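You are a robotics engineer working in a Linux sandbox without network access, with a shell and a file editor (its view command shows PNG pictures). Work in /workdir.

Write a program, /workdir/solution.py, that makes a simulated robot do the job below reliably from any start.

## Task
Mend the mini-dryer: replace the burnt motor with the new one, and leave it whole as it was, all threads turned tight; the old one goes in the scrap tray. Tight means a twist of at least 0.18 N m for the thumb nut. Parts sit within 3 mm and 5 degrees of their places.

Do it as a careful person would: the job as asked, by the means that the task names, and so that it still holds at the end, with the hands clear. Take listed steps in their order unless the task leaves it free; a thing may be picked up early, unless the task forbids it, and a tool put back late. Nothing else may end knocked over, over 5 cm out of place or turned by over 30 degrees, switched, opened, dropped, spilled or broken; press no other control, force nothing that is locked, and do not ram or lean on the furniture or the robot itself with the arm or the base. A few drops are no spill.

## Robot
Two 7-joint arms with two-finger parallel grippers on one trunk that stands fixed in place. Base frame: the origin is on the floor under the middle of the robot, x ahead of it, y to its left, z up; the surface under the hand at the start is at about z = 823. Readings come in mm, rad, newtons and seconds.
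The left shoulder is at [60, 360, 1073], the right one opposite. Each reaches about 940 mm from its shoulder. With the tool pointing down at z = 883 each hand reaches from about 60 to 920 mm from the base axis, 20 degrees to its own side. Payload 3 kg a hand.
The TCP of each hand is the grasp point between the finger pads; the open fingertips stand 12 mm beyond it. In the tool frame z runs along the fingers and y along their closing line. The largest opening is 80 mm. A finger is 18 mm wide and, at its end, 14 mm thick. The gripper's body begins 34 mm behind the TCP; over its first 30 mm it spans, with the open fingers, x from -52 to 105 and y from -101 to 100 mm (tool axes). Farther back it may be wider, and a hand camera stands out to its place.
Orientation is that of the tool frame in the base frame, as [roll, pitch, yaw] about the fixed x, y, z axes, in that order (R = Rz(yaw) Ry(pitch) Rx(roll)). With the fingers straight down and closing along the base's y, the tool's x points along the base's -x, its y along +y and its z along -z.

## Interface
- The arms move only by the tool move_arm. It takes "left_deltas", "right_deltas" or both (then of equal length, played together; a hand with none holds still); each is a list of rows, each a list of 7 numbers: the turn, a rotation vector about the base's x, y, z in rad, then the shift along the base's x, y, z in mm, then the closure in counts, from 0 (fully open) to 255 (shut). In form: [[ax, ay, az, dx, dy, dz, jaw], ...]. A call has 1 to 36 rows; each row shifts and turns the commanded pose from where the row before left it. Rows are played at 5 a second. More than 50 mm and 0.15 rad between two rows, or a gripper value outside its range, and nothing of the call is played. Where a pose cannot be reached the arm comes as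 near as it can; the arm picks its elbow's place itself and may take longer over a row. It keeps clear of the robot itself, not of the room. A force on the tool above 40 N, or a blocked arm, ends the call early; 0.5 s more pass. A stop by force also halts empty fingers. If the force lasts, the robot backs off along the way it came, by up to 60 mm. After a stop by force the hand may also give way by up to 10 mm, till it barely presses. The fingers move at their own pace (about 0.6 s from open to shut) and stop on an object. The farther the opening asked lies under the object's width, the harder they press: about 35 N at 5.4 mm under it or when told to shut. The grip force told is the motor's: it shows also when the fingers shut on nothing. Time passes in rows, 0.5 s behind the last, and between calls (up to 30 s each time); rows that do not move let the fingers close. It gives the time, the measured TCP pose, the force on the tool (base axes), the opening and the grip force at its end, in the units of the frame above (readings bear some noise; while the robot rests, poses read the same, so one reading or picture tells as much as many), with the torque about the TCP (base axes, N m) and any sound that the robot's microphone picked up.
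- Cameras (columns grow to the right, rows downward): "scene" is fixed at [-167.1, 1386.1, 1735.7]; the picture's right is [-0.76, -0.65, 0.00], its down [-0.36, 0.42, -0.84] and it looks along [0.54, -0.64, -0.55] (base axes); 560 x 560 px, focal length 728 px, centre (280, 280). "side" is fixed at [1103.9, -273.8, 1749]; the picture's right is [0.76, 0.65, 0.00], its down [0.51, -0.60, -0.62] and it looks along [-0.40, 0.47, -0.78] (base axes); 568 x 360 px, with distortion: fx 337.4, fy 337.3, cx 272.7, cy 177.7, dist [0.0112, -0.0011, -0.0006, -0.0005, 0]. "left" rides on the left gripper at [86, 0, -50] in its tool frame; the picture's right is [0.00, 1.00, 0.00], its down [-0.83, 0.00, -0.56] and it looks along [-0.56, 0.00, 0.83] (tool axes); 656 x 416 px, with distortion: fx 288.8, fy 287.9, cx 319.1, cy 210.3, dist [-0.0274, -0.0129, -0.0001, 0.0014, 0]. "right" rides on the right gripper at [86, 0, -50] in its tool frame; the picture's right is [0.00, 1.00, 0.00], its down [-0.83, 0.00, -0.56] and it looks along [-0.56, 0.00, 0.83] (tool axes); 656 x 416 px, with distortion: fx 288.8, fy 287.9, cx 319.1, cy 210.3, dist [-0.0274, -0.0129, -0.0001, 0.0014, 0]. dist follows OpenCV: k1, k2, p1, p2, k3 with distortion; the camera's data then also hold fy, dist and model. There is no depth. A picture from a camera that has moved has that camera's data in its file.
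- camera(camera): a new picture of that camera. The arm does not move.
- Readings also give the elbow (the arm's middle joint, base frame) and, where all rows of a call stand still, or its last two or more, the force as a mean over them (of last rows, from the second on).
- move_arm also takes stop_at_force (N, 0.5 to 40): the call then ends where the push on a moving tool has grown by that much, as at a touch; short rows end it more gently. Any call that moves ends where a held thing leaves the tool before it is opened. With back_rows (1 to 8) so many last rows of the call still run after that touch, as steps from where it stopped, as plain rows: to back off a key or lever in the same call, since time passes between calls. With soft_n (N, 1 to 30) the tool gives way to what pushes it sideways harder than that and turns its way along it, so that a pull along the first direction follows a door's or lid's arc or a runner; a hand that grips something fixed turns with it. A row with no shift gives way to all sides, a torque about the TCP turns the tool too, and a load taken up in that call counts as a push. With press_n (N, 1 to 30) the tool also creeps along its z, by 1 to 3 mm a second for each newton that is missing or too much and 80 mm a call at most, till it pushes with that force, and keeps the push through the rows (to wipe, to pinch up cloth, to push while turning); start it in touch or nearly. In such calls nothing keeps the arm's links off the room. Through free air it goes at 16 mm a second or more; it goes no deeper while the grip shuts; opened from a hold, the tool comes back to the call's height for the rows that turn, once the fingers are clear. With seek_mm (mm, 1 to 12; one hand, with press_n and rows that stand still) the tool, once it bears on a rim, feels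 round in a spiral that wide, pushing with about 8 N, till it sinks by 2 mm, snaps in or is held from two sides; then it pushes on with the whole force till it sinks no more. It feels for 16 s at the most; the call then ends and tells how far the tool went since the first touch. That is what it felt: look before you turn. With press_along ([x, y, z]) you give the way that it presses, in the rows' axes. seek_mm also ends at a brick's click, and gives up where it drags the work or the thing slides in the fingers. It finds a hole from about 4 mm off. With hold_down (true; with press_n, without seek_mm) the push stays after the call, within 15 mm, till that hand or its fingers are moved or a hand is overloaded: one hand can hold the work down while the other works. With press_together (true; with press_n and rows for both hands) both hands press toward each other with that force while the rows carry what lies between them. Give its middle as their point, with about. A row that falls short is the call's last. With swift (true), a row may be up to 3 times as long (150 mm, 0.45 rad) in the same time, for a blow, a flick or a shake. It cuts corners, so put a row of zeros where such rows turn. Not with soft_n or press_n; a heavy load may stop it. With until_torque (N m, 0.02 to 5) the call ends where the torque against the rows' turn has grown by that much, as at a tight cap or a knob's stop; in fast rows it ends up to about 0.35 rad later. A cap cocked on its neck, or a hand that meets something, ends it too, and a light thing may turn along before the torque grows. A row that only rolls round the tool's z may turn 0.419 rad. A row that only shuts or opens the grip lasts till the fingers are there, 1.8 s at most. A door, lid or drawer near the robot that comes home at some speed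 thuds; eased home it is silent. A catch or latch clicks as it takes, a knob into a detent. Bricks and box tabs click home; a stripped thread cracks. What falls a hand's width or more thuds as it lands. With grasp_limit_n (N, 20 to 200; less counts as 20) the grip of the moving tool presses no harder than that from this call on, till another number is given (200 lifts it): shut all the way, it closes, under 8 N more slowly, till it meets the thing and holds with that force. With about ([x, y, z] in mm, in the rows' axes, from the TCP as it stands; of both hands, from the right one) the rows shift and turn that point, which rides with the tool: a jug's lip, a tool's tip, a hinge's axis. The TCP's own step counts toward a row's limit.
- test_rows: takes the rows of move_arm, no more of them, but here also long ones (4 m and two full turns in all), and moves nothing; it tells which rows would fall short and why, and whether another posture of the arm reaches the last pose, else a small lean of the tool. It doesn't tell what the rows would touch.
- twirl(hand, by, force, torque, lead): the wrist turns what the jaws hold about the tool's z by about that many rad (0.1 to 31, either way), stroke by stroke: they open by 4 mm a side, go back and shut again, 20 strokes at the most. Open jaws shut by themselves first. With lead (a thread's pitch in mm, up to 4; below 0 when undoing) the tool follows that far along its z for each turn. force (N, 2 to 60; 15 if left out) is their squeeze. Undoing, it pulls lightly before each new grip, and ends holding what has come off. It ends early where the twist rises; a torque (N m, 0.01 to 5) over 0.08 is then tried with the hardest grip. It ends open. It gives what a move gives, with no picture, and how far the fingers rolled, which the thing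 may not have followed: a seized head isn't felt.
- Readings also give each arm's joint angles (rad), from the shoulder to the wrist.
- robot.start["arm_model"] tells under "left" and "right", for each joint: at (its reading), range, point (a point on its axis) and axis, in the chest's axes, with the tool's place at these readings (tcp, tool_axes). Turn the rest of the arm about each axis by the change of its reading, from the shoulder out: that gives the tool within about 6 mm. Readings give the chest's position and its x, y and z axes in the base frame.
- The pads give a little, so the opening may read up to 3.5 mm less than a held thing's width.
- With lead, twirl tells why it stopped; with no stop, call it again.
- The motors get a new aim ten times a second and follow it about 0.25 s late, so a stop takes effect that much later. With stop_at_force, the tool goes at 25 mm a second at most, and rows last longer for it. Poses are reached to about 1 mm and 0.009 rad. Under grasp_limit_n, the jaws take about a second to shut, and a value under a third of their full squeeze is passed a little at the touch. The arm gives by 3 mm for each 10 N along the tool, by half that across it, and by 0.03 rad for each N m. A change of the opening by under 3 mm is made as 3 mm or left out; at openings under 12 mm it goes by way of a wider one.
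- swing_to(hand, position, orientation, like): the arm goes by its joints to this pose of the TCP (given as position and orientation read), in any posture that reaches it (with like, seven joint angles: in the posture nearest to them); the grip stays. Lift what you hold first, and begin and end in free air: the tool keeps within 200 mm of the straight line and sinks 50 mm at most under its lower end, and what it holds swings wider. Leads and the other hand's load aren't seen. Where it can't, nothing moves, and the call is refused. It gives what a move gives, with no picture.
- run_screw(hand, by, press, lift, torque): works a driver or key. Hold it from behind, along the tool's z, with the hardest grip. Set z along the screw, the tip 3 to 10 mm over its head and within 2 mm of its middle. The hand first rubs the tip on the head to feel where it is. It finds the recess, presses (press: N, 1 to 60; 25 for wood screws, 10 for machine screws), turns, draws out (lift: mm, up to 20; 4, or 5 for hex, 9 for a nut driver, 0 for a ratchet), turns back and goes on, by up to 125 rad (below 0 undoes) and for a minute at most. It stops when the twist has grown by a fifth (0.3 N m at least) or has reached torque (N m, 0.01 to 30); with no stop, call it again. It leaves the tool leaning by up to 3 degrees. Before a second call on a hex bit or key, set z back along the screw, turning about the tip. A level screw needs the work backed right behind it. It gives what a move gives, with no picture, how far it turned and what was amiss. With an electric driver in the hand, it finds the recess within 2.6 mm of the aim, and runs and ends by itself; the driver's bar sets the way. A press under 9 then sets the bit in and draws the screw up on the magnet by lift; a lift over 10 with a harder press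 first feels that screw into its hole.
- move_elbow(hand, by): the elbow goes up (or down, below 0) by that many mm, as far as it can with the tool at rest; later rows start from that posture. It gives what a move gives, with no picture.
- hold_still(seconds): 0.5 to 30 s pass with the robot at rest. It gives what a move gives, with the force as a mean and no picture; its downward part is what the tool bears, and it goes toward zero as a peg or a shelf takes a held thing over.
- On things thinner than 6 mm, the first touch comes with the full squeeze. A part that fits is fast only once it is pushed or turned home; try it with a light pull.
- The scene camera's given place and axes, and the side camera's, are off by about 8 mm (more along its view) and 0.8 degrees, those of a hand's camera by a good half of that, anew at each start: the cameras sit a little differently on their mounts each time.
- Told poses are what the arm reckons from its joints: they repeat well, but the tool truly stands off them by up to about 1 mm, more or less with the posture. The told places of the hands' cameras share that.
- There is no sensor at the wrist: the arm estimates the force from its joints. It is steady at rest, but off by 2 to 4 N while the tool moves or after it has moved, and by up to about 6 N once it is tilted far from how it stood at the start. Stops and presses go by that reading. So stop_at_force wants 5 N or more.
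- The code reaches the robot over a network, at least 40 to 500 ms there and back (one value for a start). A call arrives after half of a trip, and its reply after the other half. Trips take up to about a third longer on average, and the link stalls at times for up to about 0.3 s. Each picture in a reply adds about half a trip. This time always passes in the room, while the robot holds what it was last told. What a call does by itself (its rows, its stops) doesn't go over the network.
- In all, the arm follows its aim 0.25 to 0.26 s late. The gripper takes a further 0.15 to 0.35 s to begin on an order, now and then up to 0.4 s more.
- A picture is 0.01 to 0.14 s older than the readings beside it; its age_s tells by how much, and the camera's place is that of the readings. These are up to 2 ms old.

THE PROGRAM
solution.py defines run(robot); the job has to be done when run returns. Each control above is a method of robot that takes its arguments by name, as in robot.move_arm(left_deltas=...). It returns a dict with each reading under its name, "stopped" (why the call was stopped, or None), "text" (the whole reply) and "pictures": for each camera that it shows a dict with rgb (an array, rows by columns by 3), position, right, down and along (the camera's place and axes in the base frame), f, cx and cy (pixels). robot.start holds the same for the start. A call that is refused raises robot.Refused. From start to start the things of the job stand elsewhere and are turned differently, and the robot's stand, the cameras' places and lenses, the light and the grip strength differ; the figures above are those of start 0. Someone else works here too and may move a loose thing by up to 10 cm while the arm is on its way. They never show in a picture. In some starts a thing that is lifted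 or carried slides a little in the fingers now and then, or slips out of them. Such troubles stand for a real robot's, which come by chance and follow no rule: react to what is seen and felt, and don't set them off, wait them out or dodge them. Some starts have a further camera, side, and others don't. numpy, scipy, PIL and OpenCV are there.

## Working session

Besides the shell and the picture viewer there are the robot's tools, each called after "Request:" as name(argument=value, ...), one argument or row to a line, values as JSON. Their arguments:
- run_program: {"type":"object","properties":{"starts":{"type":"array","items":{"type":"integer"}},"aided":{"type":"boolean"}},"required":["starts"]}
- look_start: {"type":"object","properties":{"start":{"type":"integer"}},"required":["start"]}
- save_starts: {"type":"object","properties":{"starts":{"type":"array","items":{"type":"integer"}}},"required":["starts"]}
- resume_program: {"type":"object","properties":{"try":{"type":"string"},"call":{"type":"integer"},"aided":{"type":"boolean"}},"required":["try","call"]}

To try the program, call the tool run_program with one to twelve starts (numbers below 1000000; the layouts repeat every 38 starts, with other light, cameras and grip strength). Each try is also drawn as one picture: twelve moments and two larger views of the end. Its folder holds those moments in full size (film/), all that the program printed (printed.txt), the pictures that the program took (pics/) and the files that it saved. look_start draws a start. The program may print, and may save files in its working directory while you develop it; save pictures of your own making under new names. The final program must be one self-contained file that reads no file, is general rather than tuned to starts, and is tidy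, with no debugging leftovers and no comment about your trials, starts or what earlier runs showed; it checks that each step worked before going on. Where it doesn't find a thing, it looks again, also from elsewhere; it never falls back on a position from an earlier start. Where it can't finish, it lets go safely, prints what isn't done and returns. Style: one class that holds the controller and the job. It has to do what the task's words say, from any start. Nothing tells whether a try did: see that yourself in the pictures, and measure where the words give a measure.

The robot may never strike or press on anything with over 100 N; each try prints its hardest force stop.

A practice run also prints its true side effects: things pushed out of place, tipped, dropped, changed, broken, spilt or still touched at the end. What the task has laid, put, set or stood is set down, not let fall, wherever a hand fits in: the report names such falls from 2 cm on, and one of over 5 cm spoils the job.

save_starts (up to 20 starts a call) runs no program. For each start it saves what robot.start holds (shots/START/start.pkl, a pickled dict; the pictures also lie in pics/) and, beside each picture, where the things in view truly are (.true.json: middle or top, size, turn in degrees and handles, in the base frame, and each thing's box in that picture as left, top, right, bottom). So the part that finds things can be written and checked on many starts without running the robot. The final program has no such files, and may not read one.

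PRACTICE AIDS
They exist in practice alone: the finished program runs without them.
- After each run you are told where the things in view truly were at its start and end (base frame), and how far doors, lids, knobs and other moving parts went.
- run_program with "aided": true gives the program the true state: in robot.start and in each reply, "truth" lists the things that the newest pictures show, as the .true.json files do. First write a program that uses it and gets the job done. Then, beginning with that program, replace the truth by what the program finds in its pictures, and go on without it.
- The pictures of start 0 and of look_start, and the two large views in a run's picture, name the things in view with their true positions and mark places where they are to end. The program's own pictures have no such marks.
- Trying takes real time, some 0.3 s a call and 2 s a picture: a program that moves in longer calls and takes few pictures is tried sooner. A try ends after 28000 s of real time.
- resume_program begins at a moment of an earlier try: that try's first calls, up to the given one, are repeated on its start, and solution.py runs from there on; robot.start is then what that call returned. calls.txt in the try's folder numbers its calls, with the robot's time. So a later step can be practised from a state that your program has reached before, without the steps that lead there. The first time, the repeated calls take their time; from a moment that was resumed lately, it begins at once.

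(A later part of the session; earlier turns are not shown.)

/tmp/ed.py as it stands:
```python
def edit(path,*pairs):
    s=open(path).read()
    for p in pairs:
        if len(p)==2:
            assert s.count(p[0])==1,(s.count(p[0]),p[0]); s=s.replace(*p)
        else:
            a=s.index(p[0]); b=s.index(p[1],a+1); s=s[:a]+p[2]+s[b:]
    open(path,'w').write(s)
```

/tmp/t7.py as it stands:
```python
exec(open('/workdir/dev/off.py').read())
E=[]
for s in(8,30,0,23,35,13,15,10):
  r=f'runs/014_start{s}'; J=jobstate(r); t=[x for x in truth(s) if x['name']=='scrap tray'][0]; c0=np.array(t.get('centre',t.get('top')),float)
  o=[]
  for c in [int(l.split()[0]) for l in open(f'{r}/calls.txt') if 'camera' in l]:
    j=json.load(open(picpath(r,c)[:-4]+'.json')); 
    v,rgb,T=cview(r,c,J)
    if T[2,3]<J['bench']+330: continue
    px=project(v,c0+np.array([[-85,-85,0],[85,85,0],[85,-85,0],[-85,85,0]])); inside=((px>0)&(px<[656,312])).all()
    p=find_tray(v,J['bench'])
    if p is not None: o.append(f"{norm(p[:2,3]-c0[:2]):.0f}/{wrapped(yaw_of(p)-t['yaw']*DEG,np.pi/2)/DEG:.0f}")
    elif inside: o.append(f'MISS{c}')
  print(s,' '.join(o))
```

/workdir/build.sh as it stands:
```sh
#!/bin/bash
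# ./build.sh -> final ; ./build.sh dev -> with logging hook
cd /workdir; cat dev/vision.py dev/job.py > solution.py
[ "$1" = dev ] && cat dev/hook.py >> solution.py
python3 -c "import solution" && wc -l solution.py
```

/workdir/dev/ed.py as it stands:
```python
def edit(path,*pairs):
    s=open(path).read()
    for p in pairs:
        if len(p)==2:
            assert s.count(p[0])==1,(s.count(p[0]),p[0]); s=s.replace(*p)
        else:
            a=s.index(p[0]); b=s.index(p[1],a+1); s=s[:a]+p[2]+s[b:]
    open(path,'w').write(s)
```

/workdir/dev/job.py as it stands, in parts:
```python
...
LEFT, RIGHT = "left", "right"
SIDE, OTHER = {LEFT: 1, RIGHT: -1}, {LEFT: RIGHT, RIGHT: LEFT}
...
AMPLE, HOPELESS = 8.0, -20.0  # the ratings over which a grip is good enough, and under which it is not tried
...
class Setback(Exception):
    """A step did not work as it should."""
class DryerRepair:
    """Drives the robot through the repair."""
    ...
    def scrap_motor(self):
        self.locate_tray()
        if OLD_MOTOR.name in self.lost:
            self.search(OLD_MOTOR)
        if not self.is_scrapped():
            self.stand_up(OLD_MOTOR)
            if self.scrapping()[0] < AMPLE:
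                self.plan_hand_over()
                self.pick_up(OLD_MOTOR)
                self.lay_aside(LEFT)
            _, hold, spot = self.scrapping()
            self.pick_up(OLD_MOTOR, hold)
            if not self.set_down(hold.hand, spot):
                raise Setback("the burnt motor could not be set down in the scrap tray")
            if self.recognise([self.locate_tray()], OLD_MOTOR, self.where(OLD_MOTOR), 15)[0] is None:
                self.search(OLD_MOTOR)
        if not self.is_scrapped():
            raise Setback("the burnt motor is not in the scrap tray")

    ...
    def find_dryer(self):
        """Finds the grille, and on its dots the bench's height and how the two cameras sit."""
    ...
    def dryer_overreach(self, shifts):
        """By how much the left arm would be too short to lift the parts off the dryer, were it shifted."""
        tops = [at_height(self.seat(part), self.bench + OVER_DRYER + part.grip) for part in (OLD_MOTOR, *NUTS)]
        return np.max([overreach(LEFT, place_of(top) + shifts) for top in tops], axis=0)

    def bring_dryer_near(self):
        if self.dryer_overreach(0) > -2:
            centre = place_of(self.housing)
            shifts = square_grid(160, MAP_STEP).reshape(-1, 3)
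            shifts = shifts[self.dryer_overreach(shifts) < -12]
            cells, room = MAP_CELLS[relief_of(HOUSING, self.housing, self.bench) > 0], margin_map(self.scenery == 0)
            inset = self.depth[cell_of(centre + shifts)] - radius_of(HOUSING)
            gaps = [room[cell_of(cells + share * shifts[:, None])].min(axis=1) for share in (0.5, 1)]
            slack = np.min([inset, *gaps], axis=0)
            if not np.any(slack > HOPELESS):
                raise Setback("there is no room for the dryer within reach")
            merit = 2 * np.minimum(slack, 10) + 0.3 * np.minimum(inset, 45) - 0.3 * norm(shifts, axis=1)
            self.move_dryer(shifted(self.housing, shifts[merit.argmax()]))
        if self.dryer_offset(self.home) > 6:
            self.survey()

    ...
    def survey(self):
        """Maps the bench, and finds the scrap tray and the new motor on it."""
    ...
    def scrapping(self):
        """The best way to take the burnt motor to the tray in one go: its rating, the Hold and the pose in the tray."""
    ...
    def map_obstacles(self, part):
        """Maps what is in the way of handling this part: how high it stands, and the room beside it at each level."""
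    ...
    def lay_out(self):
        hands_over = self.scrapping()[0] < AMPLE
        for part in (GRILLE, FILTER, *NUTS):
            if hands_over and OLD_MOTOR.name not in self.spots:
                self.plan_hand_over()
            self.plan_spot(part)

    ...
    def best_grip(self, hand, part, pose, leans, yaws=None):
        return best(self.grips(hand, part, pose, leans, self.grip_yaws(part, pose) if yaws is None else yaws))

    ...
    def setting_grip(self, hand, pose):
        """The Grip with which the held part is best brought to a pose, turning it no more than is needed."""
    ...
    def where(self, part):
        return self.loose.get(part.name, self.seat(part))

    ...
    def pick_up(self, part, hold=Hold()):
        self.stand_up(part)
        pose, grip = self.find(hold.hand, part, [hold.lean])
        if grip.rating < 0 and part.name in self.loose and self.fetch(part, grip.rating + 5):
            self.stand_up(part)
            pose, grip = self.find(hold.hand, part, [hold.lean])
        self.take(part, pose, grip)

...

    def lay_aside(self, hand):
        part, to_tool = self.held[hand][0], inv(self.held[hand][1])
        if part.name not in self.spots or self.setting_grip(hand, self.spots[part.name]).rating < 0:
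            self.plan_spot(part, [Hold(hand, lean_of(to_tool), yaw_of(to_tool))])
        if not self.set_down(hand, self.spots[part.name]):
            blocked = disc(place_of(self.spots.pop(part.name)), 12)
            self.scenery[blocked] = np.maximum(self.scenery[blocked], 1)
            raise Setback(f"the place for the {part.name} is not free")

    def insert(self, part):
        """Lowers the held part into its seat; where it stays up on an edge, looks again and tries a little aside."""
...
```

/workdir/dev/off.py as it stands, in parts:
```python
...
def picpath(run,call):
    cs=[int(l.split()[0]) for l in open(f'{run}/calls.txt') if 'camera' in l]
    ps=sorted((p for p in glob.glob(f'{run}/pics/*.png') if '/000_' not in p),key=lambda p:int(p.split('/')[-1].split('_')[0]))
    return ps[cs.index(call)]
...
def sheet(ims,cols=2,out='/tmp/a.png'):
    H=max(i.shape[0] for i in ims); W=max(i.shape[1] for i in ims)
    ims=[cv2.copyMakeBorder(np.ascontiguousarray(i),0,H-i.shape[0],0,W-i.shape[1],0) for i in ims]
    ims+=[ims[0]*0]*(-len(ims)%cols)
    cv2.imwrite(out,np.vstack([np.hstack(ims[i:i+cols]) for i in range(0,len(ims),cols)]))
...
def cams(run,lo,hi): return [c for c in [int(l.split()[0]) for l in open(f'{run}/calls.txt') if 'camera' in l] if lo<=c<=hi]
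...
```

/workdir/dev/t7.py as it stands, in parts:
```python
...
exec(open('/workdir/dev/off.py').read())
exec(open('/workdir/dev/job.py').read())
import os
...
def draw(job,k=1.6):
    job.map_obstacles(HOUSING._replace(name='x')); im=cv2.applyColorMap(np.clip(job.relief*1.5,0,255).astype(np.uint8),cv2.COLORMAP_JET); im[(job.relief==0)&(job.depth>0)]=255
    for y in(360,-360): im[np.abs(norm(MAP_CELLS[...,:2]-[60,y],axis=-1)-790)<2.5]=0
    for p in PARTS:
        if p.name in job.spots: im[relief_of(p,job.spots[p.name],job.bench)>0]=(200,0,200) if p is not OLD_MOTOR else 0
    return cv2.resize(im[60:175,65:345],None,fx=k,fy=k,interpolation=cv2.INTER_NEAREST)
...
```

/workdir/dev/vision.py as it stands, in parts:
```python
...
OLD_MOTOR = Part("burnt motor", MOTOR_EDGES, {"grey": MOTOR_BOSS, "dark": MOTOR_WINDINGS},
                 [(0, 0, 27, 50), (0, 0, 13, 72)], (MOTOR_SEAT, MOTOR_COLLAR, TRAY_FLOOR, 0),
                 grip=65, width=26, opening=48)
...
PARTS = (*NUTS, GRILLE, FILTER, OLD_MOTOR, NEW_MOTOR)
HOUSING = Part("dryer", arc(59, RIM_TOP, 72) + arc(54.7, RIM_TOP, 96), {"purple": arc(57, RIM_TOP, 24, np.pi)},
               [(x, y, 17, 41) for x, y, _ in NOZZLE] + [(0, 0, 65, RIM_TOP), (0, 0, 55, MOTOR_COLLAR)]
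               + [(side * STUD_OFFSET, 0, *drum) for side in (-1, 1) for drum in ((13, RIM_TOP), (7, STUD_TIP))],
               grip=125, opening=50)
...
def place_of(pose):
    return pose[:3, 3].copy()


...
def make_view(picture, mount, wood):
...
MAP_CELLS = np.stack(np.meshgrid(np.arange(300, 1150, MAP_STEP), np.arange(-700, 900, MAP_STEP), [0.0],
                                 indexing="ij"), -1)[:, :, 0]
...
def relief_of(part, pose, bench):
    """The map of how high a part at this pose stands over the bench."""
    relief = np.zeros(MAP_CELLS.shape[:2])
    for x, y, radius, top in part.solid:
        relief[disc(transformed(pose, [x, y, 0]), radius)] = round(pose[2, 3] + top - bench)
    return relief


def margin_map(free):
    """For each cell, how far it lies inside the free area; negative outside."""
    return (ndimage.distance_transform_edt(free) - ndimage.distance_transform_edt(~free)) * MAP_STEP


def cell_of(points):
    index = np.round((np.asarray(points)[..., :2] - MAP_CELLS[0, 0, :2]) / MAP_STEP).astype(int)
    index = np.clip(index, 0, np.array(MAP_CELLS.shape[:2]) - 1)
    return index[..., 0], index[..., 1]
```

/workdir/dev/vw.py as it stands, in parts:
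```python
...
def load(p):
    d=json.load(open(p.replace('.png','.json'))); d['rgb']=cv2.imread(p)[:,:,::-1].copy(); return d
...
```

```bash
cd /workdir && cat > /tmp/e.py <<'E'
import sys; sys.path.insert(0,'dev')
from ed import edit
edit('dev/job.py',
('''                self.pick_up(OLD_MOTOR)
                self.lay_aside(LEFT)
            _, hold, spot = self.scrapping()
''','''                self.pick_up(OLD_MOTOR)
                self.lay_aside(LEFT, HOPELESS)
            rating, hold, spot = self.scrapping()
            if rating < HOPELESS:
                raise Setback("no hand reaches both the burnt motor and the scrap tray")
'''),
('''    def lay_aside(self, hand):
        part, to_tool = self.held[hand][0], inv(self.held[hand][1])
        if part.name not in self.spots or self.setting_grip(hand, self.spots[part.name]).rating < 0:
''','''    def lay_aside(self, hand, least=0):
        """Puts the held part down at its spot, or at a new one if the hand's way there does not rate so well."""
        part, to_tool = self.held[hand][0], inv(self.held[hand][1])
        if part.name not in self.spots or self.setting_grip(hand, self.spots[part.name]).rating < least:
'''),
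('''            merit = 2 * np.minimum(slack, 10) + 0.3 * np.minimum(inset, 45) - 0.3 * norm(shifts, axis=1)
''','''            merit = (2 * slack.clip(max=10) + 0.3 * inset.clip(max=45) - self.dryer_overreach(shifts).clip(-22)
                     - 0.3 * norm(shifts, axis=1))
'''))
E
cp dev/job.py /tmp/job_old.py; python /tmp/e.py
cat > dev/t8.py <<'E'
# dryer-move layouts: compare ratings of all spots (first survey only)
import sys
_n=__name__; __name__='x'
exec(open('/workdir/dev/t7.py').read())
exec(open(sys.argv[1]).read())
def mk0(r):
    f='/tmp/cache0_'+r.split('/')[-1]+'.pkl'
    job=DryerRepair.__new__(DryerRepair)
    if os.path.exists(f): job.__dict__.update(pickle.load(open(f,'rb'))); return job
    class R: start={'pictures':{h:load(f'{r}/pics/000_{h}.png') for h in SIDE}}
    job=DryerRepair(R); cs=iter(cams(r,0,9999))
    job.look_from=lambda h,p: make_view(load(picpath(r,next(cs))),job.mount[h],job.wood[h])
    job.find_dryer(); job.survey()
    pickle.dump({k:v for k,v in job.__dict__.items() if k not in('robot','state','look_from')},open(f,'wb'))
    return job
ims=[]
for r in sys.argv[2:]:
    job=mk0(r)
    def mv(p): job.housing=p
    job.move_dryer=mv; job.survey=lambda:None; o0=job.dryer_overreach(0); job.bring_dryer_near(); job.lay_out(); o=[]
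    for p in PARTS:
        job.map_obstacles(p); o.append(f"{job.best_grip(LEFT,p,job.where(p),[0.]).rating:.0f}/"+(f"{job.best_grip(LEFT,p,job.spots[p.name],[0.]).rating:.0f}" if p.name in job.spots else '-'))
    cells=MAP_CELLS[relief_of(HOUSING,job.housing,job.bench)>0]
    print(r[-12:],int(r.split('start')[1])%38,(place_of(job.housing)-place_of(job.home))[:2],'over',round(o0),round(job.dryer_overreach(0)),'inset',round(job.depth[cell_of(place_of(job.housing))]-65),'gap',round(margin_map(job.scenery==0)[cell_of(cells)].min()),o,flush=True); ims.append(draw(job))
sheet(ims,3)
E
R="runs/023_start160 runs/016_start46 runs/023_start162 runs/023_start164 runs/023_start174 runs/023_start175 runs/023_start183 runs/017_start48 runs/017_start61"
python dev/t8.py /tmp/job_old.py $R; echo; python dev/t8.py dev/job.py $R
```

```text
023_start160 8 [ 0. 28.] over -1 -14 inset 10 gap 112 ['26/24', '26/25', '26/25', '26/26', '26/4', '26/-']
/016_start46 8 [ 4. 36.] over 0 -12 inset 13 gap 104 ['26/25', '26/26', '26/25', '26/25', '26/6', '26/-']
023_start162 10 [-32. 156.] over 89 -13 inset 46 gap 37 ['26/26', '26/25', '25/25', '26/25', '26/26', '26/-']
023_start164 12 [-48.  72.] over 53 -12 inset 13 gap 139 ['26/25', '26/25', '26/25', '26/25', '26/26', '26/-']
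023_start174 22 [-40.  20.] over 31 -13 inset 52 gap 60 ['26/26', '26/25', '25/17', '26/25', '26/26', '26/-']
023_start175 23 [-36.  48.] over 39 -12 inset 40 gap 93 ['26/26', '26/23', '26/26', '26/26', '26/14', '26/-']
023_start183 31 [-40.  52.] over 44 -13 inset 30 gap 51 ['26/25', '26/15', '26/4', '25/20', '25/25', '26/-']
/017_start48 10 [-68.  88.] over 90 -13 inset 14 gap 150 ['26/25', '26/26', '25/26', '26/26', '26/-', '26/-']
/017_start61 23 [-36.  48.] over 39 -13 inset 41 gap 95 ['26/26', '26/23', '26/26', '26/26', '26/17', '26/-']

023_start160 8 [ 0. 48.] over -1 -21 inset 11 gap 92 ['26/24', '26/12', '26/23', '26/26', '26/11', '26/-']
/016_start46 8 [ 0. 52.] over 0 -22 inset 10 gap 88 ['26/24', '26/11', '26/25', '26/26', '26/9', '26/-']
023_start162 10 [-32. 160.] over 89 -15 inset 46 gap 40 ['26/26', '26/26', '25/25', '26/25', '26/26', '26/-']
023_start164 12 [-52.  96.] over 53 -22 inset 10 gap 116 ['26/25', '26/25', '26/20', '26/25', '26/26', '26/-']
023_start174 22 [-44.  32.] over 31 -22 inset 47 gap 66 ['26/25', '26/26', '26/12', '26/25', '26/26', '26/-']
023_start175 23 [-44.  56.] over 39 -22 inset 33 gap 99 ['26/26', '26/21', '26/26', '26/26', '26/16', '26/-']
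023_start183 31 [-52.  48.] over 44 -22 inset 18 gap 62 ['26/25', '26/20', '26/13', '25/20', '25/25', '26/-']
/017_start48 10 [-68. 108.] over 90 -22 inset 13 gap 148 ['26/26', '26/26', '25/26', '26/25', '26/-', '26/-']
/017_start61 23 [-48.  44.] over 39 -22 inset 28 gap 89 ['26/26', '26/25', '26/26', '26/26', '26/11', '26/-']
```

View /tmp/a.png

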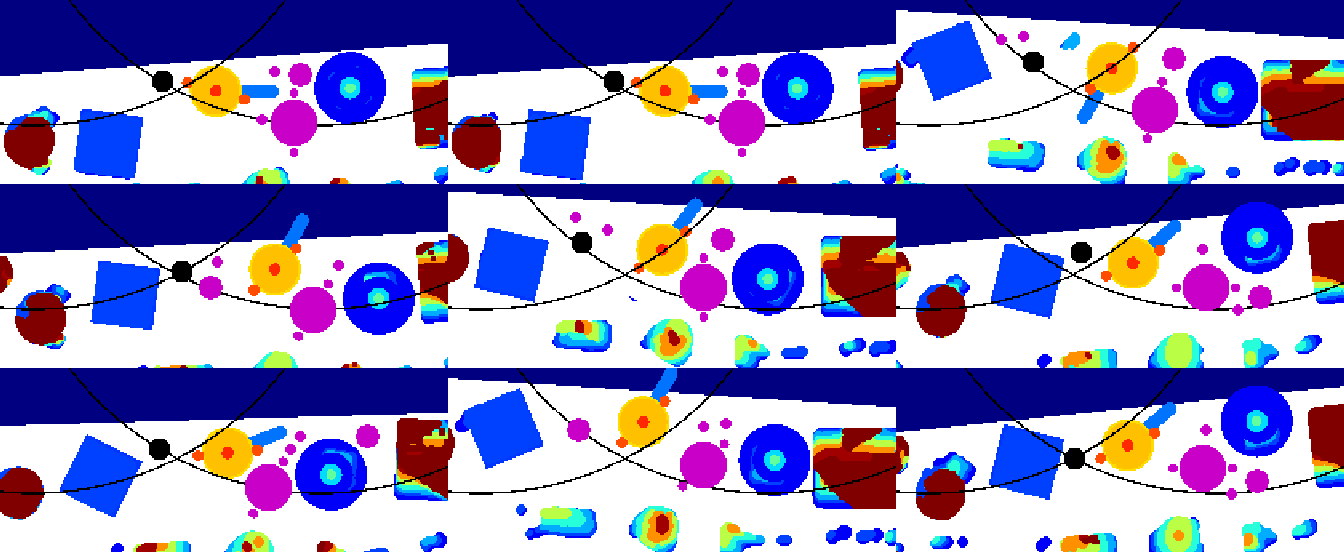

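```bash
cd /workdir && ./build.sh && awk 'length>120' solution.py; python -m pyflakes solution.py 2>/dev/null; for r in runs/022_start*; do echo ${r: -3} $(grep -E "stroke\(|== tighten" $r/log.txt | sed 's/.*== tighten.*/|/; s/.*-> //'); done
```

```text
1475 solution.py
118 | -0.20 0.08 0.47 0.47 0.49 | 0.05 -0.08 0.35 0.30 0.44
134 | 0.02 -0.11 0.40 0.25 0.46 | 0.02 0.02 -0.01 0.41 0.24 0.22
135 | -0.03 0.13 0.34 0.37 0.25 | -0.01 -0.02 0.41 0.52 0.32
138 | 0.03 0.10 0.39 0.38 0.30 | 0.01 0.00 0.17 0.18 0.24 0.18 0.28 0.18
139 | -0.03 0.08 0.05 0.32 0.39 0.36 | 0.03 0.14 0.34 0.25 0.43
140 | -0.05 -0.02 0.40 0.34 0.18 0.16 0.30 | -0.02 0.17 0.05 0.22 0.52 0.47
141 | -0.09 -0.03 0.33 0.05 0.21 0.35 | -0.02 0.26 0.12 0.12 0.14 0.24 0.11 0.23
142 | -0.04 0.02 0.03 0.08 0.41 0.44 0.66 | -0.05 -0.05 0.33 0.53 0.37
143 | -0.02 0.16 0.42 0.28 0.04 0.19 | -0.04 0.10 0.41 0.51 0.39
146 | 0.05 0.07 0.02 0.53 0.36 0.60 | 0.00 0.09 0.45 0.44 0.25
147 | 0.02 0.06 0.25 0.20 0.34 | 0.00 0.32 0.29 0.24
148 | -0.03 0.08 0.54 0.37 0.46 | -0.06 0.06 0.37 0.39 0.59
```

Request:
run_program(
  starts=[198,236,200,202,212,213,221,220,190,192,209,225],
  aided=false,
)

```text
start 198: the program ran to its end; ended at 1806 s after 545 calls; force stops 0; side effects: none; picture: runs/024_start198/film.png
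truly, at the start (base frame, mm): dryer housing middle [772.0, 80.0, 884.0], turned -107.0 degrees; new motor middle [758.0, 432.0, 863.0], turned -75.0 degrees; intake grille middle [764.0, 48.0, 943.0], turned -107.0 degrees; thumb nut middle [785.0, 119.0, 946.0], turned -107.0 degrees; thumb nut middle [743.0, -23.0, 946.0], turned -107.0 degrees; scrap tray top [898.0, -176.0, 823.0], turned -97.0 degrees; spare part board middle [758.0, 432.0, 825.0], turned -75.0 degrees; magenta tub middle [889.0, -371.0, 897.0], turned -86.0 degrees; dog toothbrush middle [772.0, -487.0, 901.0], turned -99.0 degrees; scrap tray middle [898.0, -176.0, 834.0], turned -97.0 degrees; clear jar middle [782.0, -491.0, 905.0], turned -96.0 degrees
truly, at the end (base frame, mm): dryer housing middle [771.0, 78.0, 884.0], turned -107.0 degrees; new motor middle [764.0, 46.0, 890.0], turned -47.0 degrees; intake grille middle [765.0, 46.0, 943.0], turned -107.0 degrees; thumb nut middle [785.0, 117.0, 946.0], turned -159.0 degrees; thumb nut middle [742.0, -25.0, 946.0], turned 150.0 degrees; burnt motor middle [892.0, -164.0, 859.0], turned -30.0 degrees; scrap tray top [898.0, -176.0, 823.0], turned -97.0 degrees; dog toothbrush middle [772.0, -487.0, 901.0], turned -99.0 degrees; clear jar middle [782.0, -491.0, 905.0], turned -96.0 degrees; red spatula middle [797.0, -598.0, 873.0], turned -95.0 degrees; pink tub middle [794.0, -598.0, 871.0], turned -96.0 degrees; spare part board middle [758.0, 432.0, 825.0], turned -75.0 degrees; magenta tub middle [889.0, -371.0, 897.0], turned -86.0 degrees; dryer leaflet middle [795.0, 804.0, 952.0], turned -86.0 degrees
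truly, parts that move: chip reader button slides from 0 (shut) to 4 (open) mm: -0 at the start, -0 to -0 on the way, -0 at the end; slicker release button slides from 0 (shut) to 4 (open) mm: -0 at the start, -0 to -0 on the way, -0 at the end; ribbon drawer slides from 0 (shut) to 328 (open) mm: 0 at the start, 0 to 0 on the way, 0 at the end; nail grinder switch turns from 0 (shut) to 50 (open) degrees: -0 at the start, -0 to -0 on the way, -0 at the end; comb drawer slides from 0 (shut) to 328 (open) mm: 0 at the start, 0 to 0 on the way, 0 at the end
The dryer is mended and the burnt motor is in the scrap tray.

start 236: the program ran to its end; ended at 1651 s after 532 calls; force stops 0; side effects: none; picture: runs/024_start236/film.png
truly, at the start (base frame, mm): dryer housing middle [772.0, 80.0, 885.0], turned -107.0 degrees; new motor middle [758.0, 432.0, 864.0], turned -75.0 degrees; intake grille middle [764.0, 48.0, 943.0], turned -107.0 degrees; thumb nut middle [785.0, 119.0, 946.0], turned -107.0 degrees; thumb nut middle [743.0, -23.0, 946.0], turned -107.0 degrees; scrap tray top [898.0, -176.0, 824.0], turned -97.0 degrees; dog toothbrush middle [772.0, -487.0, 902.0], turned -99.0 degrees; magenta tub middle [889.0, -371.0, 897.0], turned -86.0 degrees; clear jar middle [782.0, -491.0, 906.0], turned -96.0 degrees; scrap tray middle [898.0, -176.0, 835.0], turned -97.0 degrees; spare part board middle [758.0, 432.0, 826.0], turned -75.0 degrees
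truly, at the end (base frame, mm): dryer housing middle [771.0, 80.0, 885.0], turned -107.0 degrees; new motor middle [764.0, 47.0, 891.0], turned -47.0 degrees; intake grille middle [764.0, 48.0, 943.0], turned -106.0 degrees; thumb nut middle [785.0, 119.0, 946.0], turned -141.0 degrees; thumb nut middle [743.0, -23.0, 946.0], turned -48.0 degrees; burnt motor middle [892.0, -164.0, 860.0], turned -150.0 degrees; scrap tray top [898.0, -176.0, 824.0], turned -97.0 degrees; dog toothbrush middle [772.0, -487.0, 902.0], turned -99.0 degrees; clear jar middle [782.0, -491.0, 906.0], turned -96.0 degrees; red spatula middle [797.0, -598.0, 874.0], turned -95.0 degrees; pink tub middle [794.0, -598.0, 872.0], turned -96.0 degrees; spare part board middle [758.0, 432.0, 826.0], turned -75.0 degrees; magenta tub middle [889.0, -371.0, 897.0], turned -86.0 degrees; dryer leaflet middle [795.0, 804.0, 953.0], turned -86.0 degrees
truly, parts that move: chip reader button slides from 0 (shut) to 4 (open) mm: -0 at the start, -0 to -0 on the way, -0 at the end; slicker release button slides from 0 (shut) to 4 (open) mm: -0 at the start, -0 to -0 on the way, -0 at the end; ribbon drawer slides from 0 (shut) to 328 (open) mm: 0 at the start, 0 to 0 on the way, 0 at the end; nail grinder switch turns from 0 (shut) to 50 (open) degrees: -0 at the start, -0 to -0 on the way, -0 at the end; comb drawer slides from 0 (shut) to 328 (open) mm: 0 at the start, 0 to 0 on the way, 0 at the end; bow drawer slides from 0 (shut) to 328 (open) mm: 0 at the start, 0 to 0 on the way, 0 at the end
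The dryer is mended and the burnt motor is in the scrap tray.

start 200: the program ran to its end; ended at 1690 s after 515 calls; force stops 0; side effects: none; picture: runs/024_start200/film.png
truly, at the start (base frame, mm): dryer housing middle [716.0, -41.0, 883.0], turned -46.0 degrees; new motor middle [768.0, 374.0, 862.0], turned -174.0 degrees; intake grille middle [740.0, -63.0, 942.0], turned -46.0 degrees; thumb nut middle [688.0, -10.0, 945.0], turned -46.0 degrees; thumb nut middle [791.0, -116.0, 945.0], turned -46.0 degrees; scrap tray top [686.0, -305.0, 822.0], turned -69.0 degrees; dog toothbrush middle [596.0, -587.0, 900.0], turned -107.0 degrees; magenta tub middle [728.0, -489.0, 896.0], turned -94.0 degrees; clear jar middle [605.0, -592.0, 904.0], turned -104.0 degrees; scrap tray middle [686.0, -305.0, 833.0], turned -69.0 degrees; red spatula middle [605.0, -701.0, 872.0], turned -103.0 degrees; pink tub middle [603.0, -700.0, 870.0], turned -104.0 degrees
truly, at the end (base frame, mm): dryer housing middle [721.0, -45.0, 883.0], turned -45.0 degrees; new motor middle [746.0, -66.0, 889.0], turned 141.0 degrees; intake grille middle [746.0, -67.0, 942.0], turned -45.0 degrees; thumb nut middle [693.0, -15.0, 945.0], turned 17.0 degrees; thumb nut middle [799.0, -119.0, 945.0], turned 9.0 degrees; burnt motor middle [685.0, -300.0, 858.0], turned -75.0 degrees; scrap tray top [686.0, -305.0, 822.0], turned -69.0 degrees; dog toothbrush middle [596.0, -587.0, 900.0], turned -107.0 degrees; magenta tub middle [728.0, -489.0, 896.0], turned -94.0 degrees; clear jar middle [605.0, -592.0, 904.0], turned -104.0 degrees; dryer leaflet middle [789.0, 685.0, 951.0], turned -91.0 degrees; red spatula middle [605.0, -701.0, 872.0], turned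 -103.0 degrees; pink tub middle [603.0, -700.0, 870.0], turned -104.0 degrees; scrap tray middle [686.0, -305.0, 833.0], turned -69.0 degrees; spare part board middle [782.0, 360.0, 824.0], turned -96.0 degrees; spare lead plug middle [858.0, -635.0, 831.0], turned -33.0 degrees
truly, parts that move: chip reader button slides from 0 (shut) to 4 (open) mm: -0 at the start, -0 to -0 on the way, -0 at the end; slicker release button slides from 0 (shut) to 4 (open) mm: -0 at the start, -0 to -0 on the way, -0 at the end; nail grinder switch turns from 0 (shut) to 50 (open) degrees: -0 at the start, -0 to -0 on the way, -0 at the end; ribbon drawer slides from 0 (shut) to 328 (open) mm: 0 at the start, 0 to 0 on the way, 0 at the end; comb drawer slides from 0 (shut) to 328 (open) mm: 0 at the start, 0 to 0 on the way, 0 at the end
Setback: the dryer did not come all the way.
The dryer is mended and the burnt motor is in the scrap tray.

start 202: the program ran to its end; ended at 1790 s after 584 calls; force stops 0; side effects: none; picture: runs/024_start202/film.png
truly, at the start (base frame, mm): dryer housing middle [778.0, 168.0, 891.0], turned -45.0 degrees; new motor middle [824.0, 503.0, 870.0], turned 14.0 degrees; intake grille middle [802.0, 147.0, 949.0], turned -45.0 degrees; thumb nut middle [750.0, 199.0, 952.0], turned -45.0 degrees; thumb nut middle [854.0, 94.0, 952.0], turned -45.0 degrees; scrap tray top [814.0, -134.0, 830.0], turned -97.0 degrees; scrap tray middle [814.0, -134.0, 841.0], turned -97.0 degrees; spare part board middle [805.0, 508.0, 832.0], turned -86.0 degrees
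truly, at the end (base frame, mm): dryer housing middle [780.0, 168.0, 891.0], turned -46.0 degrees; new motor middle [804.0, 146.0, 897.0], turned -45.0 degrees; intake grille middle [805.0, 146.0, 949.0], turned -46.0 degrees; thumb nut middle [753.0, 199.0, 952.0], turned -165.0 degrees; thumb nut middle [856.0, 93.0, 952.0], turned -31.0 degrees; burnt motor middle [813.0, -140.0, 866.0], turned -72.0 degrees; scrap tray top [814.0, -134.0, 830.0], turned -97.0 degrees; dog toothbrush middle [750.0, -455.0, 908.0], turned -100.0 degrees; clear jar middle [759.0, -459.0, 912.0], turned -97.0 degrees; red spatula middle [771.0, -567.0, 880.0], turned -97.0 degrees; pink tub middle [769.0, -566.0, 878.0], turned -97.0 degrees; spare part board middle [805.0, 508.0, 832.0], turned -86.0 degrees; magenta tub middle [870.0, -343.0, 903.0], turned -87.0 degrees; dryer leaflet middle [770.0, 817.0, 959.0], turned -86.0 degrees
truly, parts that move: chip reader button slides from 0 (shut) to 4 (open) mm: -0 at the start, -0 to -0 on the way, -0 at the end; slicker release button slides from 0 (shut) to 4 (open) mm: -0 at the start, -0 to -0 on the way, -0 at the end; ribbon drawer slides from 0 (shut) to 328 (open) mm: 0 at the start, 0 to 0 on the way, 0 at the end; comb drawer slides from 0 (shut) to 328 (open) mm: 0 at the start, 0 to 0 on the way, 0 at the end; nail grinder switch turns from 0 (shut) to 50 (open) degrees: -0 at the start, -0 to -0 on the way, -0 at the end
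Setback: the hand met something on its way to the intake grille.
The dryer is mended and the burnt motor is in the scrap tray.

start 212: the program ran to its end; ended at 1834 s after 554 calls; force stops 0; side effects: none; picture: runs/024_start212/film.png
truly, at the start (base frame, mm): dryer housing middle [724.0, 85.0, 886.0], turned -53.0 degrees; new motor middle [775.0, 356.0, 865.0], turned 108.0 degrees; intake grille middle [745.0, 61.0, 944.0], turned -53.0 degrees; thumb nut middle [700.0, 120.0, 947.0], turned -53.0 degrees; thumb nut middle [790.0, 2.0, 947.0], turned -53.0 degrees; scrap tray top [737.0, -281.0, 825.0], turned -104.0 degrees; scrap tray middle [737.0, -281.0, 836.0], turned -104.0 degrees; magenta tub middle [724.0, -454.0, 899.0], turned -93.0 degrees; dog toothbrush middle [593.0, -554.0, 903.0], turned -107.0 degrees; clear jar middle [602.0, -558.0, 907.0], turned -103.0 degrees; chip reader middle [913.0, -143.0, 834.0], turned -93.0 degrees; chip reader button middle [918.0, -62.0, 851.0], slid to -0.0 (shut 0.0, open 4.0)
truly, at the end (base frame, mm): dryer housing middle [728.0, 83.0, 886.0], turned -53.0 degrees; new motor middle [749.0, 58.0, 892.0], turned 100.0 degrees; intake grille middle [750.0, 58.0, 944.0], turned -53.0 degrees; thumb nut middle [704.0, 117.0, 947.0], turned 16.0 degrees; thumb nut middle [794.0, -1.0, 947.0], turned 9.0 degrees; burnt motor middle [740.0, -277.0, 861.0], turned -121.0 degrees; scrap tray top [737.0, -281.0, 825.0], turned -104.0 degrees; dog toothbrush middle [593.0, -554.0, 903.0], turned -107.0 degrees; clear jar middle [602.0, -558.0, 907.0], turned -103.0 degrees; magenta tub middle [724.0, -454.0, 899.0], turned -93.0 degrees; red spatula middle [603.0, -667.0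, 875.0], turned -103.0 degrees; pink tub middle [600.0, -666.0, 873.0], turned -103.0 degrees; dryer leaflet middle [769.0, 706.0, 954.0], turned -91.0 degrees; spare part board middle [787.0, 369.0, 827.0], turned -117.0 degrees; spare lead plug middle [855.0, -600.0, 833.0], turned -33.0 degrees; scrap tray middle [737.0, -281.0, 836.0], turned -104.0 degrees
truly, parts that move: chip reader button slides from 0 (shut) to 4 (open) mm: -0 at the start, -0 to -0 on the way, -0 at the end; slicker release button slides from 0 (shut) to 4 (open) mm: -0 at the start, -0 to -0 on the way, -0 at the end; ribbon drawer slides from 0 (shut) to 328 (open) mm: 0 at the start, 0 to 0 on the way, 0 at the end; comb drawer slides from 0 (shut) to 328 (open) mm: 0 at the start, 0 to 0 on the way, 0 at the end; nail grinder switch turns from 0 (shut) to 50 (open) degrees: -0 at the start, -0 to -0 on the way, -0 at the end
The dryer is mended and the burnt motor is in the scrap tray.

start 213: the program ran to its end; ended at 1740 s after 550 calls; force stops 0; side effects: none; picture: runs/024_start213/film.png
truly, at the start (base frame, mm): dryer housing middle [763.0, 122.0, 889.0], turned -65.0 degrees; new motor middle [671.0, 460.0, 868.0], turned -133.0 degrees; intake grille middle [779.0, 93.0, 948.0], turned -65.0 degrees; thumb nut middle [747.0, 160.0, 951.0], turned -65.0 degrees; thumb nut middle [810.0, 26.0, 951.0], turned -65.0 degrees; scrap tray top [774.0, -115.0, 828.0], turned -104.0 degrees; dog toothbrush middle [738.0, -451.0, 906.0], turned -97.0 degrees; magenta tub middle [853.0, -332.0, 902.0], turned -84.0 degrees; clear jar middle [748.0, -454.0, 910.0], turned -94.0 degrees; scrap tray middle [774.0, -115.0, 839.0], turned -104.0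 degrees
truly, at the end (base frame, mm): dryer housing middle [769.0, 120.0, 889.0], turned -65.0 degrees; new motor middle [784.0, 91.0, 895.0], turned 176.0 degrees; intake grille middle [784.0, 91.0, 948.0], turned -65.0 degrees; thumb nut middle [753.0, 158.0, 951.0], turned -49.0 degrees; thumb nut middle [816.0, 24.0, 951.0], turned -39.0 degrees; burnt motor middle [773.0, -108.0, 864.0], turned 180.0 degrees; scrap tray top [774.0, -115.0, 828.0], turned -104.0 degrees; dog toothbrush middle [738.0, -451.0, 906.0], turned -97.0 degrees; clear jar middle [748.0, -454.0, 910.0], turned -94.0 degrees; red spatula middle [766.0, -561.0, 878.0], turned -94.0 degrees; pink tub middle [763.0, -561.0, 876.0], turned -94.0 degrees; spare part board middle [689.0, 465.0, 830.0], turned -76.0 degrees; magenta tub middle [853.0, -332.0, 902.0], turned -84.0 degrees; dryer leaflet middle [712.0, 810.0, 957.0], turned -83.0 degrees
truly, parts that move: chip reader button slides from 0 (shut) to 4 (open) mm: -0 at the start, -0 to -0 on the way, -0 at the end; slicker release button slides from 0 (shut) to 4 (open) mm: -0 at the start, -0 to -0 on the way, -0 at the end; ribbon drawer slides from 0 (shut) to 328 (open) mm: 0 at the start, 0 to 0 on the way, 0 at the end; nail grinder switch turns from 0 (shut) to 50 (open) degrees: -0 at the start, -0 to -0 on the way, -0 at the end; comb drawer slides from 0 (shut) to 328 (open) mm: 0 at the start, 0 to 0 on the way, 0 at the end
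The dryer is mended and the burnt motor is in the scrap tray.

start 221: the program ran to its end; ended at 1724 s after 574 calls; force stops 0; side effects: none; picture: runs/024_start221/film.png
truly, at the start (base frame, mm): dryer housing middle [796.0, 110.0, 879.0], turned -85.0 degrees; new motor middle [803.0, 386.0, 858.0], turned -4.0 degrees; intake grille middle [801.0, 78.0, 937.0], turned -85.0 degrees; thumb nut middle [794.0, 152.0, 940.0], turned -85.0 degrees; thumb nut middle [808.0, 5.0, 940.0], turned -85.0 degrees; scrap tray top [808.0, -195.0, 818.0], turned -116.0 degrees; scrap tray middle [808.0, -195.0, 829.0], turned -116.0 degrees; magenta tub middle [847.0, -399.0, 891.0], turned -88.0 degrees; dog toothbrush middle [725.0, -509.0, 896.0], turned -101.0 degrees; clear jar middle [735.0, -513.0, 900.0], turned -98.0 degrees
truly, at the end (base frame, mm): dryer housing middle [799.0, 109.0, 879.0], turned -85.0 degrees; new motor middle [804.0, 76.0, 885.0], turned 45.0 degrees; intake grille middle [803.0, 77.0, 937.0], turned -85.0 degrees; thumb nut middle [797.0, 150.0, 940.0], turned -53.0 degrees; thumb nut middle [809.0, 3.0, 940.0], turned -35.0 degrees; burnt motor middle [804.0, -197.0, 854.0], turned -120.0 degrees; scrap tray top [808.0, -195.0, 818.0], turned -116.0 degrees; dog toothbrush middle [725.0, -509.0, 896.0], turned -101.0 degrees; clear jar middle [735.0, -513.0, 900.0], turned -98.0 degrees; red spatula middle [745.0, -621.0, 867.0], turned -98.0 degrees; pink tub middle [743.0, -620.0, 866.0], turned -98.0 degrees; magenta tub middle [847.0, -399.0, 891.0], turned -88.0 degrees; dryer leaflet middle [772.0, 762.0, 946.0], turned -93.0 degrees; spare part board middle [791.0, 402.0, 820.0], turned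 -100.0 degrees
truly, parts that move: chip reader button slides from 0 (shut) to 4 (open) mm: -0 at the start, -0 to -0 on the way, -0 at the end; slicker release button slides from 0 (shut) to 4 (open) mm: -0 at the start, -0 to -0 on the way, -0 at the end; ribbon drawer slides from 0 (shut) to 328 (open) mm: 0 at the start, 0 to 0 on the way, 0 at the end; nail grinder switch turns from 0 (shut) to 50 (open) degrees: -0 at the start, -0 to -0 on the way, -0 at the end
The dryer is mended and the burnt motor is in the scrap tray.

start 220: the program ran to its end; ended at 1638 s after 487 calls; force stops 0; side effects: none; picture: runs/024_start220/film.png
truly, at the start (base frame, mm): dryer housing middle [794.0, 234.0, 884.0], turned -100.0 degrees; new motor middle [785.0, 446.0, 863.0], turned -15.0 degrees; intake grille middle [790.0, 201.0, 943.0], turned -100.0 degrees; thumb nut middle [803.0, 274.0, 946.0], turned -100.0 degrees; thumb nut middle [777.0, 129.0, 946.0], turned -100.0 degrees; scrap tray top [869.0, -121.0, 823.0], turned -72.0 degrees; magenta tub middle [861.0, -352.0, 897.0], turned -86.0 degrees; dog toothbrush middle [743.0, -467.0, 901.0], turned -99.0 degrees; scrap tray middle [869.0, -121.0, 834.0], turned -72.0 degrees; clear jar middle [753.0, -470.0, 905.0], turned -96.0 degrees
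truly, at the end (base frame, mm): dryer housing middle [793.0, 232.0, 884.0], turned -102.0 degrees; new motor middle [789.0, 199.0, 890.0], turned -88.0 degrees; intake grille middle [789.0, 199.0, 943.0], turned -102.0 degrees; thumb nut middle [804.0, 272.0, 946.0], turned 143.0 degrees; thumb nut middle [772.0, 127.0, 946.0], turned -83.0 degrees; burnt motor middle [852.0, -116.0, 860.0], turned -134.0 degrees; scrap tray top [869.0, -121.0, 823.0], turned -72.0 degrees; dog toothbrush middle [743.0, -467.0, 901.0], turned -99.0 degrees; clear jar middle [753.0, -470.0, 905.0], turned -96.0 degrees; red spatula middle [767.0, -578.0, 873.0], turned -96.0 degrees; pink tub middle [764.0, -577.0, 872.0], turned -96.0 degrees; dryer leaflet middle [739.0, 758.0, 952.0], turned -86.0 degrees; spare part board middle [758.0, 464.0, 825.0], turned -79.0 degrees; magenta tub middle [861.0, -352.0, 897.0], turned -86.0 degrees
truly, parts that move: chip reader button slides from 0 (shut) to 4 (open) mm: -0 at the start, -0 to -0 on the way, -0 at the end; slicker release button slides from 0 (shut) to 4 (open) mm: -0 at the start, -0 to -0 on the way, -0 at the end; comb drawer slides from 0 (shut) to 328 (open) mm: 0 at the start, 0 to 0 on the way, 0 at the end; nail grinder switch turns from 0 (shut) to 50 (open) degrees: -0 at the start, -0 to -0 on the way, -0 at the end; ribbon drawer slides from 0 (shut) to 328 (open) mm: 0 at the start, 0 to 0 on the way, 0 at the end
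The dryer is mended and the burnt motor is in the scrap tray.

start 190: the program ran to its end; ended at 1560 s after 458 calls; force stops 0; side effects: none; picture: runs/024_start190/film.png
truly, at the start (base frame, mm): dryer housing middle [685.0, 132.0, 890.0], turned -47.0 degrees; new motor middle [703.0, 469.0, 869.0], turned -123.0 degrees; intake grille middle [709.0, 110.0, 948.0], turned -47.0 degrees; thumb nut middle [658.0, 164.0, 951.0], turned -47.0 degrees; thumb nut middle [759.0, 56.0, 951.0], turned -47.0 degrees; scrap tray top [709.0, -148.0, 829.0], turned -91.0 degrees; magenta tub middle [755.0, -313.0, 903.0], turned -88.0 degrees; dog toothbrush middle [633.0, -423.0, 907.0], turned -101.0 degrees; clear jar middle [642.0, -427.0, 911.0], turned -98.0 degrees; scrap tray middle [709.0, -148.0, 840.0], turned -91.0 degrees; spare part board middle [703.0, 469.0, 831.0], turned -123.0 degrees
truly, at the end (base frame, mm): dryer housing middle [691.0, 123.0, 890.0], turned -47.0 degrees; new motor middle [715.0, 100.0, 896.0], turned -144.0 degrees; intake grille middle [715.0, 101.0, 948.0], turned -46.0 degrees; thumb nut middle [664.0, 154.0, 951.0], turned 18.0 degrees; thumb nut middle [766.0, 47.0, 951.0], turned 25.0 degrees; burnt motor middle [709.0, -139.0, 865.0], turned 135.0 degrees; scrap tray top [709.0, -148.0, 829.0], turned -91.0 degrees; dog toothbrush middle [633.0, -423.0, 907.0], turned -101.0 degrees; clear jar middle [642.0, -427.0, 911.0], turned -98.0 degrees; red spatula middle [653.0, -535.0, 879.0], turned -98.0 degrees; pink tub middle [650.0, -535.0, 877.0], turned -98.0 degrees; spare part board middle [703.0, 469.0, 831.0], turned -123.0 degrees; magenta tub middle [755.0, -313.0, 903.0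], turned -88.0 degrees; dryer leaflet middle [699.0, 842.0, 958.0], turned -90.0 degrees; slicker release button middle [909.0, 460.0, 857.0], slid to -0.0 (shut 0.0, open 4.0); slicker brush middle [906.0, 520.0, 841.0], turned -88.0 degrees
truly, parts that move: chip reader button slides from 0 (shut) to 4 (open) mm: -0 at the start, -0 to -0 on the way, -0 at the end; slicker release button slides from 0 (shut) to 4 (open) mm: -0 at the start, -0 to -0 on the way, -0 at the end; nail grinder switch turns from 0 (shut) to 50 (open) degrees: -0 at the start, -0 to -0 on the way, -0 at the end; ribbon drawer slides from 0 (shut) to 328 (open) mm: 0 at the start, 0 to 0 on the way, 0 at the end; comb drawer slides from 0 (shut) to 328 (open) mm: 0 at the start, 0 to 0 on the way, 0 at the end
The dryer is mended and the burnt motor is in the scrap tray.

start 192: the program ran to its end; ended at 1600 s after 461 calls; force stops 0; side effects: none; picture: runs/024_start192/film.png
truly, at the start (base frame, mm): dryer housing middle [720.0, 83.0, 877.0], turned -143.0 degrees; new motor middle [768.0, 374.0, 856.0], turned -94.0 degrees; intake grille middle [695.0, 61.0, 935.0], turned -143.0 degrees; thumb nut middle [754.0, 106.0, 938.0], turned -143.0 degrees; thumb nut middle [636.0, 17.0, 938.0], turned -143.0 degrees; scrap tray top [707.0, -265.0, 816.0], turned -88.0 degrees; scrap tray middle [707.0, -265.0, 827.0], turned -88.0 degrees; magenta tub middle [738.0, -469.0, 889.0], turned -92.0 degrees; dog toothbrush middle [608.0, -570.0, 894.0], turned -106.0 degrees; clear jar middle [617.0, -575.0, 898.0], turned -102.0 degrees; spare part board middle [768.0, 374.0, 818.0], turned -94.0 degrees
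truly, at the end (base frame, mm): dryer housing middle [718.0, 80.0, 877.0], turned -144.0 degrees; new motor middle [693.0, 60.0, 883.0], turned 167.0 degrees; intake grille middle [693.0, 59.0, 935.0], turned -144.0 degrees; thumb nut middle [752.0, 103.0, 938.0], turned -128.0 degrees; thumb nut middle [633.0, 16.0, 938.0], turned -64.0 degrees; burnt motor middle [708.0, -260.0, 852.0], turned -165.0 degrees; scrap tray top [707.0, -265.0, 816.0], turned -88.0 degrees; dog toothbrush middle [608.0, -570.0, 894.0], turned -106.0 degrees; clear jar middle [617.0, -575.0, 898.0], turned -102.0 degrees; magenta tub middle [738.0, -469.0, 889.0], turned -92.0 degrees; dryer leaflet middle [771.0, 673.0, 944.0], turned -94.0 degrees; red spatula middle [619.0, -683.0, 865.0], turned -102.0 degrees; pink tub middle [617.0, -682.0, 864.0], turned -102.0 degrees; spare part board middle [768.0, 374.0, 818.0], turned -94.0 degrees; spare lead plug middle [870.0, -613.0, 824.0], turned -32.0 degrees
truly, parts that move: slicker release button slides from 0 (shut) to 4 (open) mm: -0 at the start, -0 to -0 on the way, -0 at the end; chip reader button slides from 0 (shut) to 4 (open) mm: -0 at the start, -0 to -0 on the way, -0 at the end; ribbon drawer slides from 0 (shut) to 328 (open) mm: 0 at the start, 0 to 0 on the way, 0 at the end; comb drawer slides from 0 (shut) to 328 (open) mm: 0 at the start, 0 to 0 on the way, 0 at the end; nail grinder switch turns from 0 (shut) to 50 (open) degrees: -0 at the start, -0 to -0 on the way, -0 at the end
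The dryer is mended and the burnt motor is in the scrap tray.

start 209: the program ran to its end; ended at 1596 s after 493 calls; force stops 0; side effects: none; picture: runs/024_start209/film.png
truly, at the start (base frame, mm): dryer housing middle [730.0, 286.0, 884.0], turned -92.0 degrees; new motor middle [733.0, 510.0, 863.0], turned -88.0 degrees; intake grille middle [731.0, 254.0, 943.0], turned -92.0 degrees; thumb nut middle [734.0, 327.0, 946.0], turned -92.0 degrees; thumb nut middle [729.0, 180.0, 946.0], turned -92.0 degrees; scrap tray top [732.0, -72.0, 823.0], turned -101.0 degrees; scrap tray middle [732.0, -72.0, 834.0], turned -101.0 degrees; magenta tub middle [704.0, -315.0, 897.0], turned -94.0 degrees; spare part board middle [733.0, 510.0, 825.0], turned -88.0 degrees; dog toothbrush middle [571.0, -413.0, 901.0], turned -107.0 degrees
truly, at the end (base frame, mm): dryer housing middle [731.0, 286.0, 884.0], turned -94.0 degrees; new motor middle [731.0, 252.0, 890.0], turned -57.0 degrees; intake grille middle [732.0, 253.0, 943.0], turned -94.0 degrees; thumb nut middle [736.0, 327.0, 946.0], turned -34.0 degrees; thumb nut middle [725.0, 179.0, 946.0], turned -26.0 degrees; burnt motor middle [723.0, -69.0, 859.0], turned -129.0 degrees; scrap tray top [732.0, -72.0, 823.0], turned -101.0 degrees; dog toothbrush middle [571.0, -413.0, 901.0], turned -107.0 degrees; clear jar middle [581.0, -417.0, 905.0], turned -104.0 degrees; red spatula middle [579.0, -526.0, 873.0], turned -104.0 degrees; pink tub middle [577.0, -525.0, 871.0], turned -104.0 degrees; magenta tub middle [704.0, -315.0, 897.0], turned -94.0 degrees; spare part board middle [733.0, 510.0, 825.0], turned -88.0 degrees; spare lead plug middle [832.0, -463.0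, 832.0], turned -34.0 degrees; old receipt middle [863.0, -608.0, 820.0], its own corners [[789.0, -620.0, 819.0], [854.0, -682.0, 819.0], [937.0, -596.0, 819.0], [872.0, -533.0, 819.0]], 100% lying open
truly, parts that move: chip reader button slides from 0 (shut) to 4 (open) mm: -0 at the start, -0 to -0 on the way, -0 at the end; slicker release button slides from 0 (shut) to 4 (open) mm: -0 at the start, -0 to -0 on the way, -0 at the end; nail grinder switch turns from 0 (shut) to 50 (open) degrees: -0 at the start, -0 to -0 on the way, -0 at the end; comb drawer slides from 0 (shut) to 328 (open) mm: 0 at the start, 0 to 0 on the way, 0 at the end; ribbon drawer slides from 0 (shut) to 328 (open) mm: 0 at the start, 0 to 0 on the way, 0 at the end
Setback: the new motor slipped out of the fingers.
The dryer is mended and the burnt motor is in the scrap tray.

start 225: the program ran to its end; ended at 1742 s after 499 calls; force stops 0; side effects: none; picture: runs/024_start225/film.png
truly, at the start (base frame, mm): dryer housing middle [748.0, 72.0, 875.0], turned -109.0 degrees; new motor middle [726.0, 450.0, 854.0], turned 61.0 degrees; intake grille middle [739.0, 41.0, 934.0], turned -109.0 degrees; thumb nut middle [763.0, 111.0, 937.0], turned -109.0 degrees; thumb nut middle [715.0, -29.0, 937.0], turned -109.0 degrees; scrap tray top [722.0, -158.0, 814.0], turned -108.0 degrees; dog toothbrush middle [564.0, -470.0, 892.0], turned -108.0 degrees; magenta tub middle [699.0, -375.0, 888.0], turned -95.0 degrees; clear jar middle [573.0, -475.0, 896.0], turned -105.0 degrees; scrap tray middle [722.0, -158.0, 825.0], turned -108.0 degrees
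truly, at the end (base frame, mm): dryer housing middle [748.0, 72.0, 875.0], turned -114.0 degrees; new motor middle [737.0, 41.0, 881.0], turned -22.0 degrees; intake grille middle [736.0, 42.0, 934.0], turned -114.0 degrees; thumb nut middle [766.0, 109.0, 937.0], turned -58.0 degrees; thumb nut middle [707.0, -27.0, 937.0], turned -45.0 degrees; burnt motor middle [732.0, -163.0, 850.0], turned 30.0 degrees; scrap tray top [722.0, -158.0, 814.0], turned -108.0 degrees; dog toothbrush middle [564.0, -470.0, 892.0], turned -108.0 degrees; clear jar middle [573.0, -475.0, 896.0], turned -105.0 degrees; red spatula middle [570.0, -583.0, 864.0], turned -105.0 degrees; magenta tub middle [699.0, -375.0, 888.0], turned -95.0 degrees; pink tub middle [568.0, -583.0, 862.0], turned -105.0 degrees; spare part board middle [703.0, 444.0, 816.0], turned -88.0 degrees; dryer leaflet middle [766.0, 757.0, 943.0], turned -93.0 degrees; spare lead plug middle [824.0, -525.0, 823.0], turned -35.0 degrees
truly, parts that move: chip reader button slides from 0 (shut) to 4 (open) mm: -0 at the start, -0 to -0 on the way, -0 at the end; slicker release button slides from 0 (shut) to 4 (open) mm: -0 at the start, -0 to -0 on the way, -0 at the end; ribbon drawer slides from 0 (shut) to 328 (open) mm: 0 at the start, 0 to 0 on the way, 0 at the end; nail grinder switch turns from 0 (shut) to 50 (open) degrees: -0 at the start, -0 to -0 on the way, -0 at the end
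Setback: the second thumb nut slipped out of the fingers.
The dryer is mended and the burnt motor is in the scrap tray.
```

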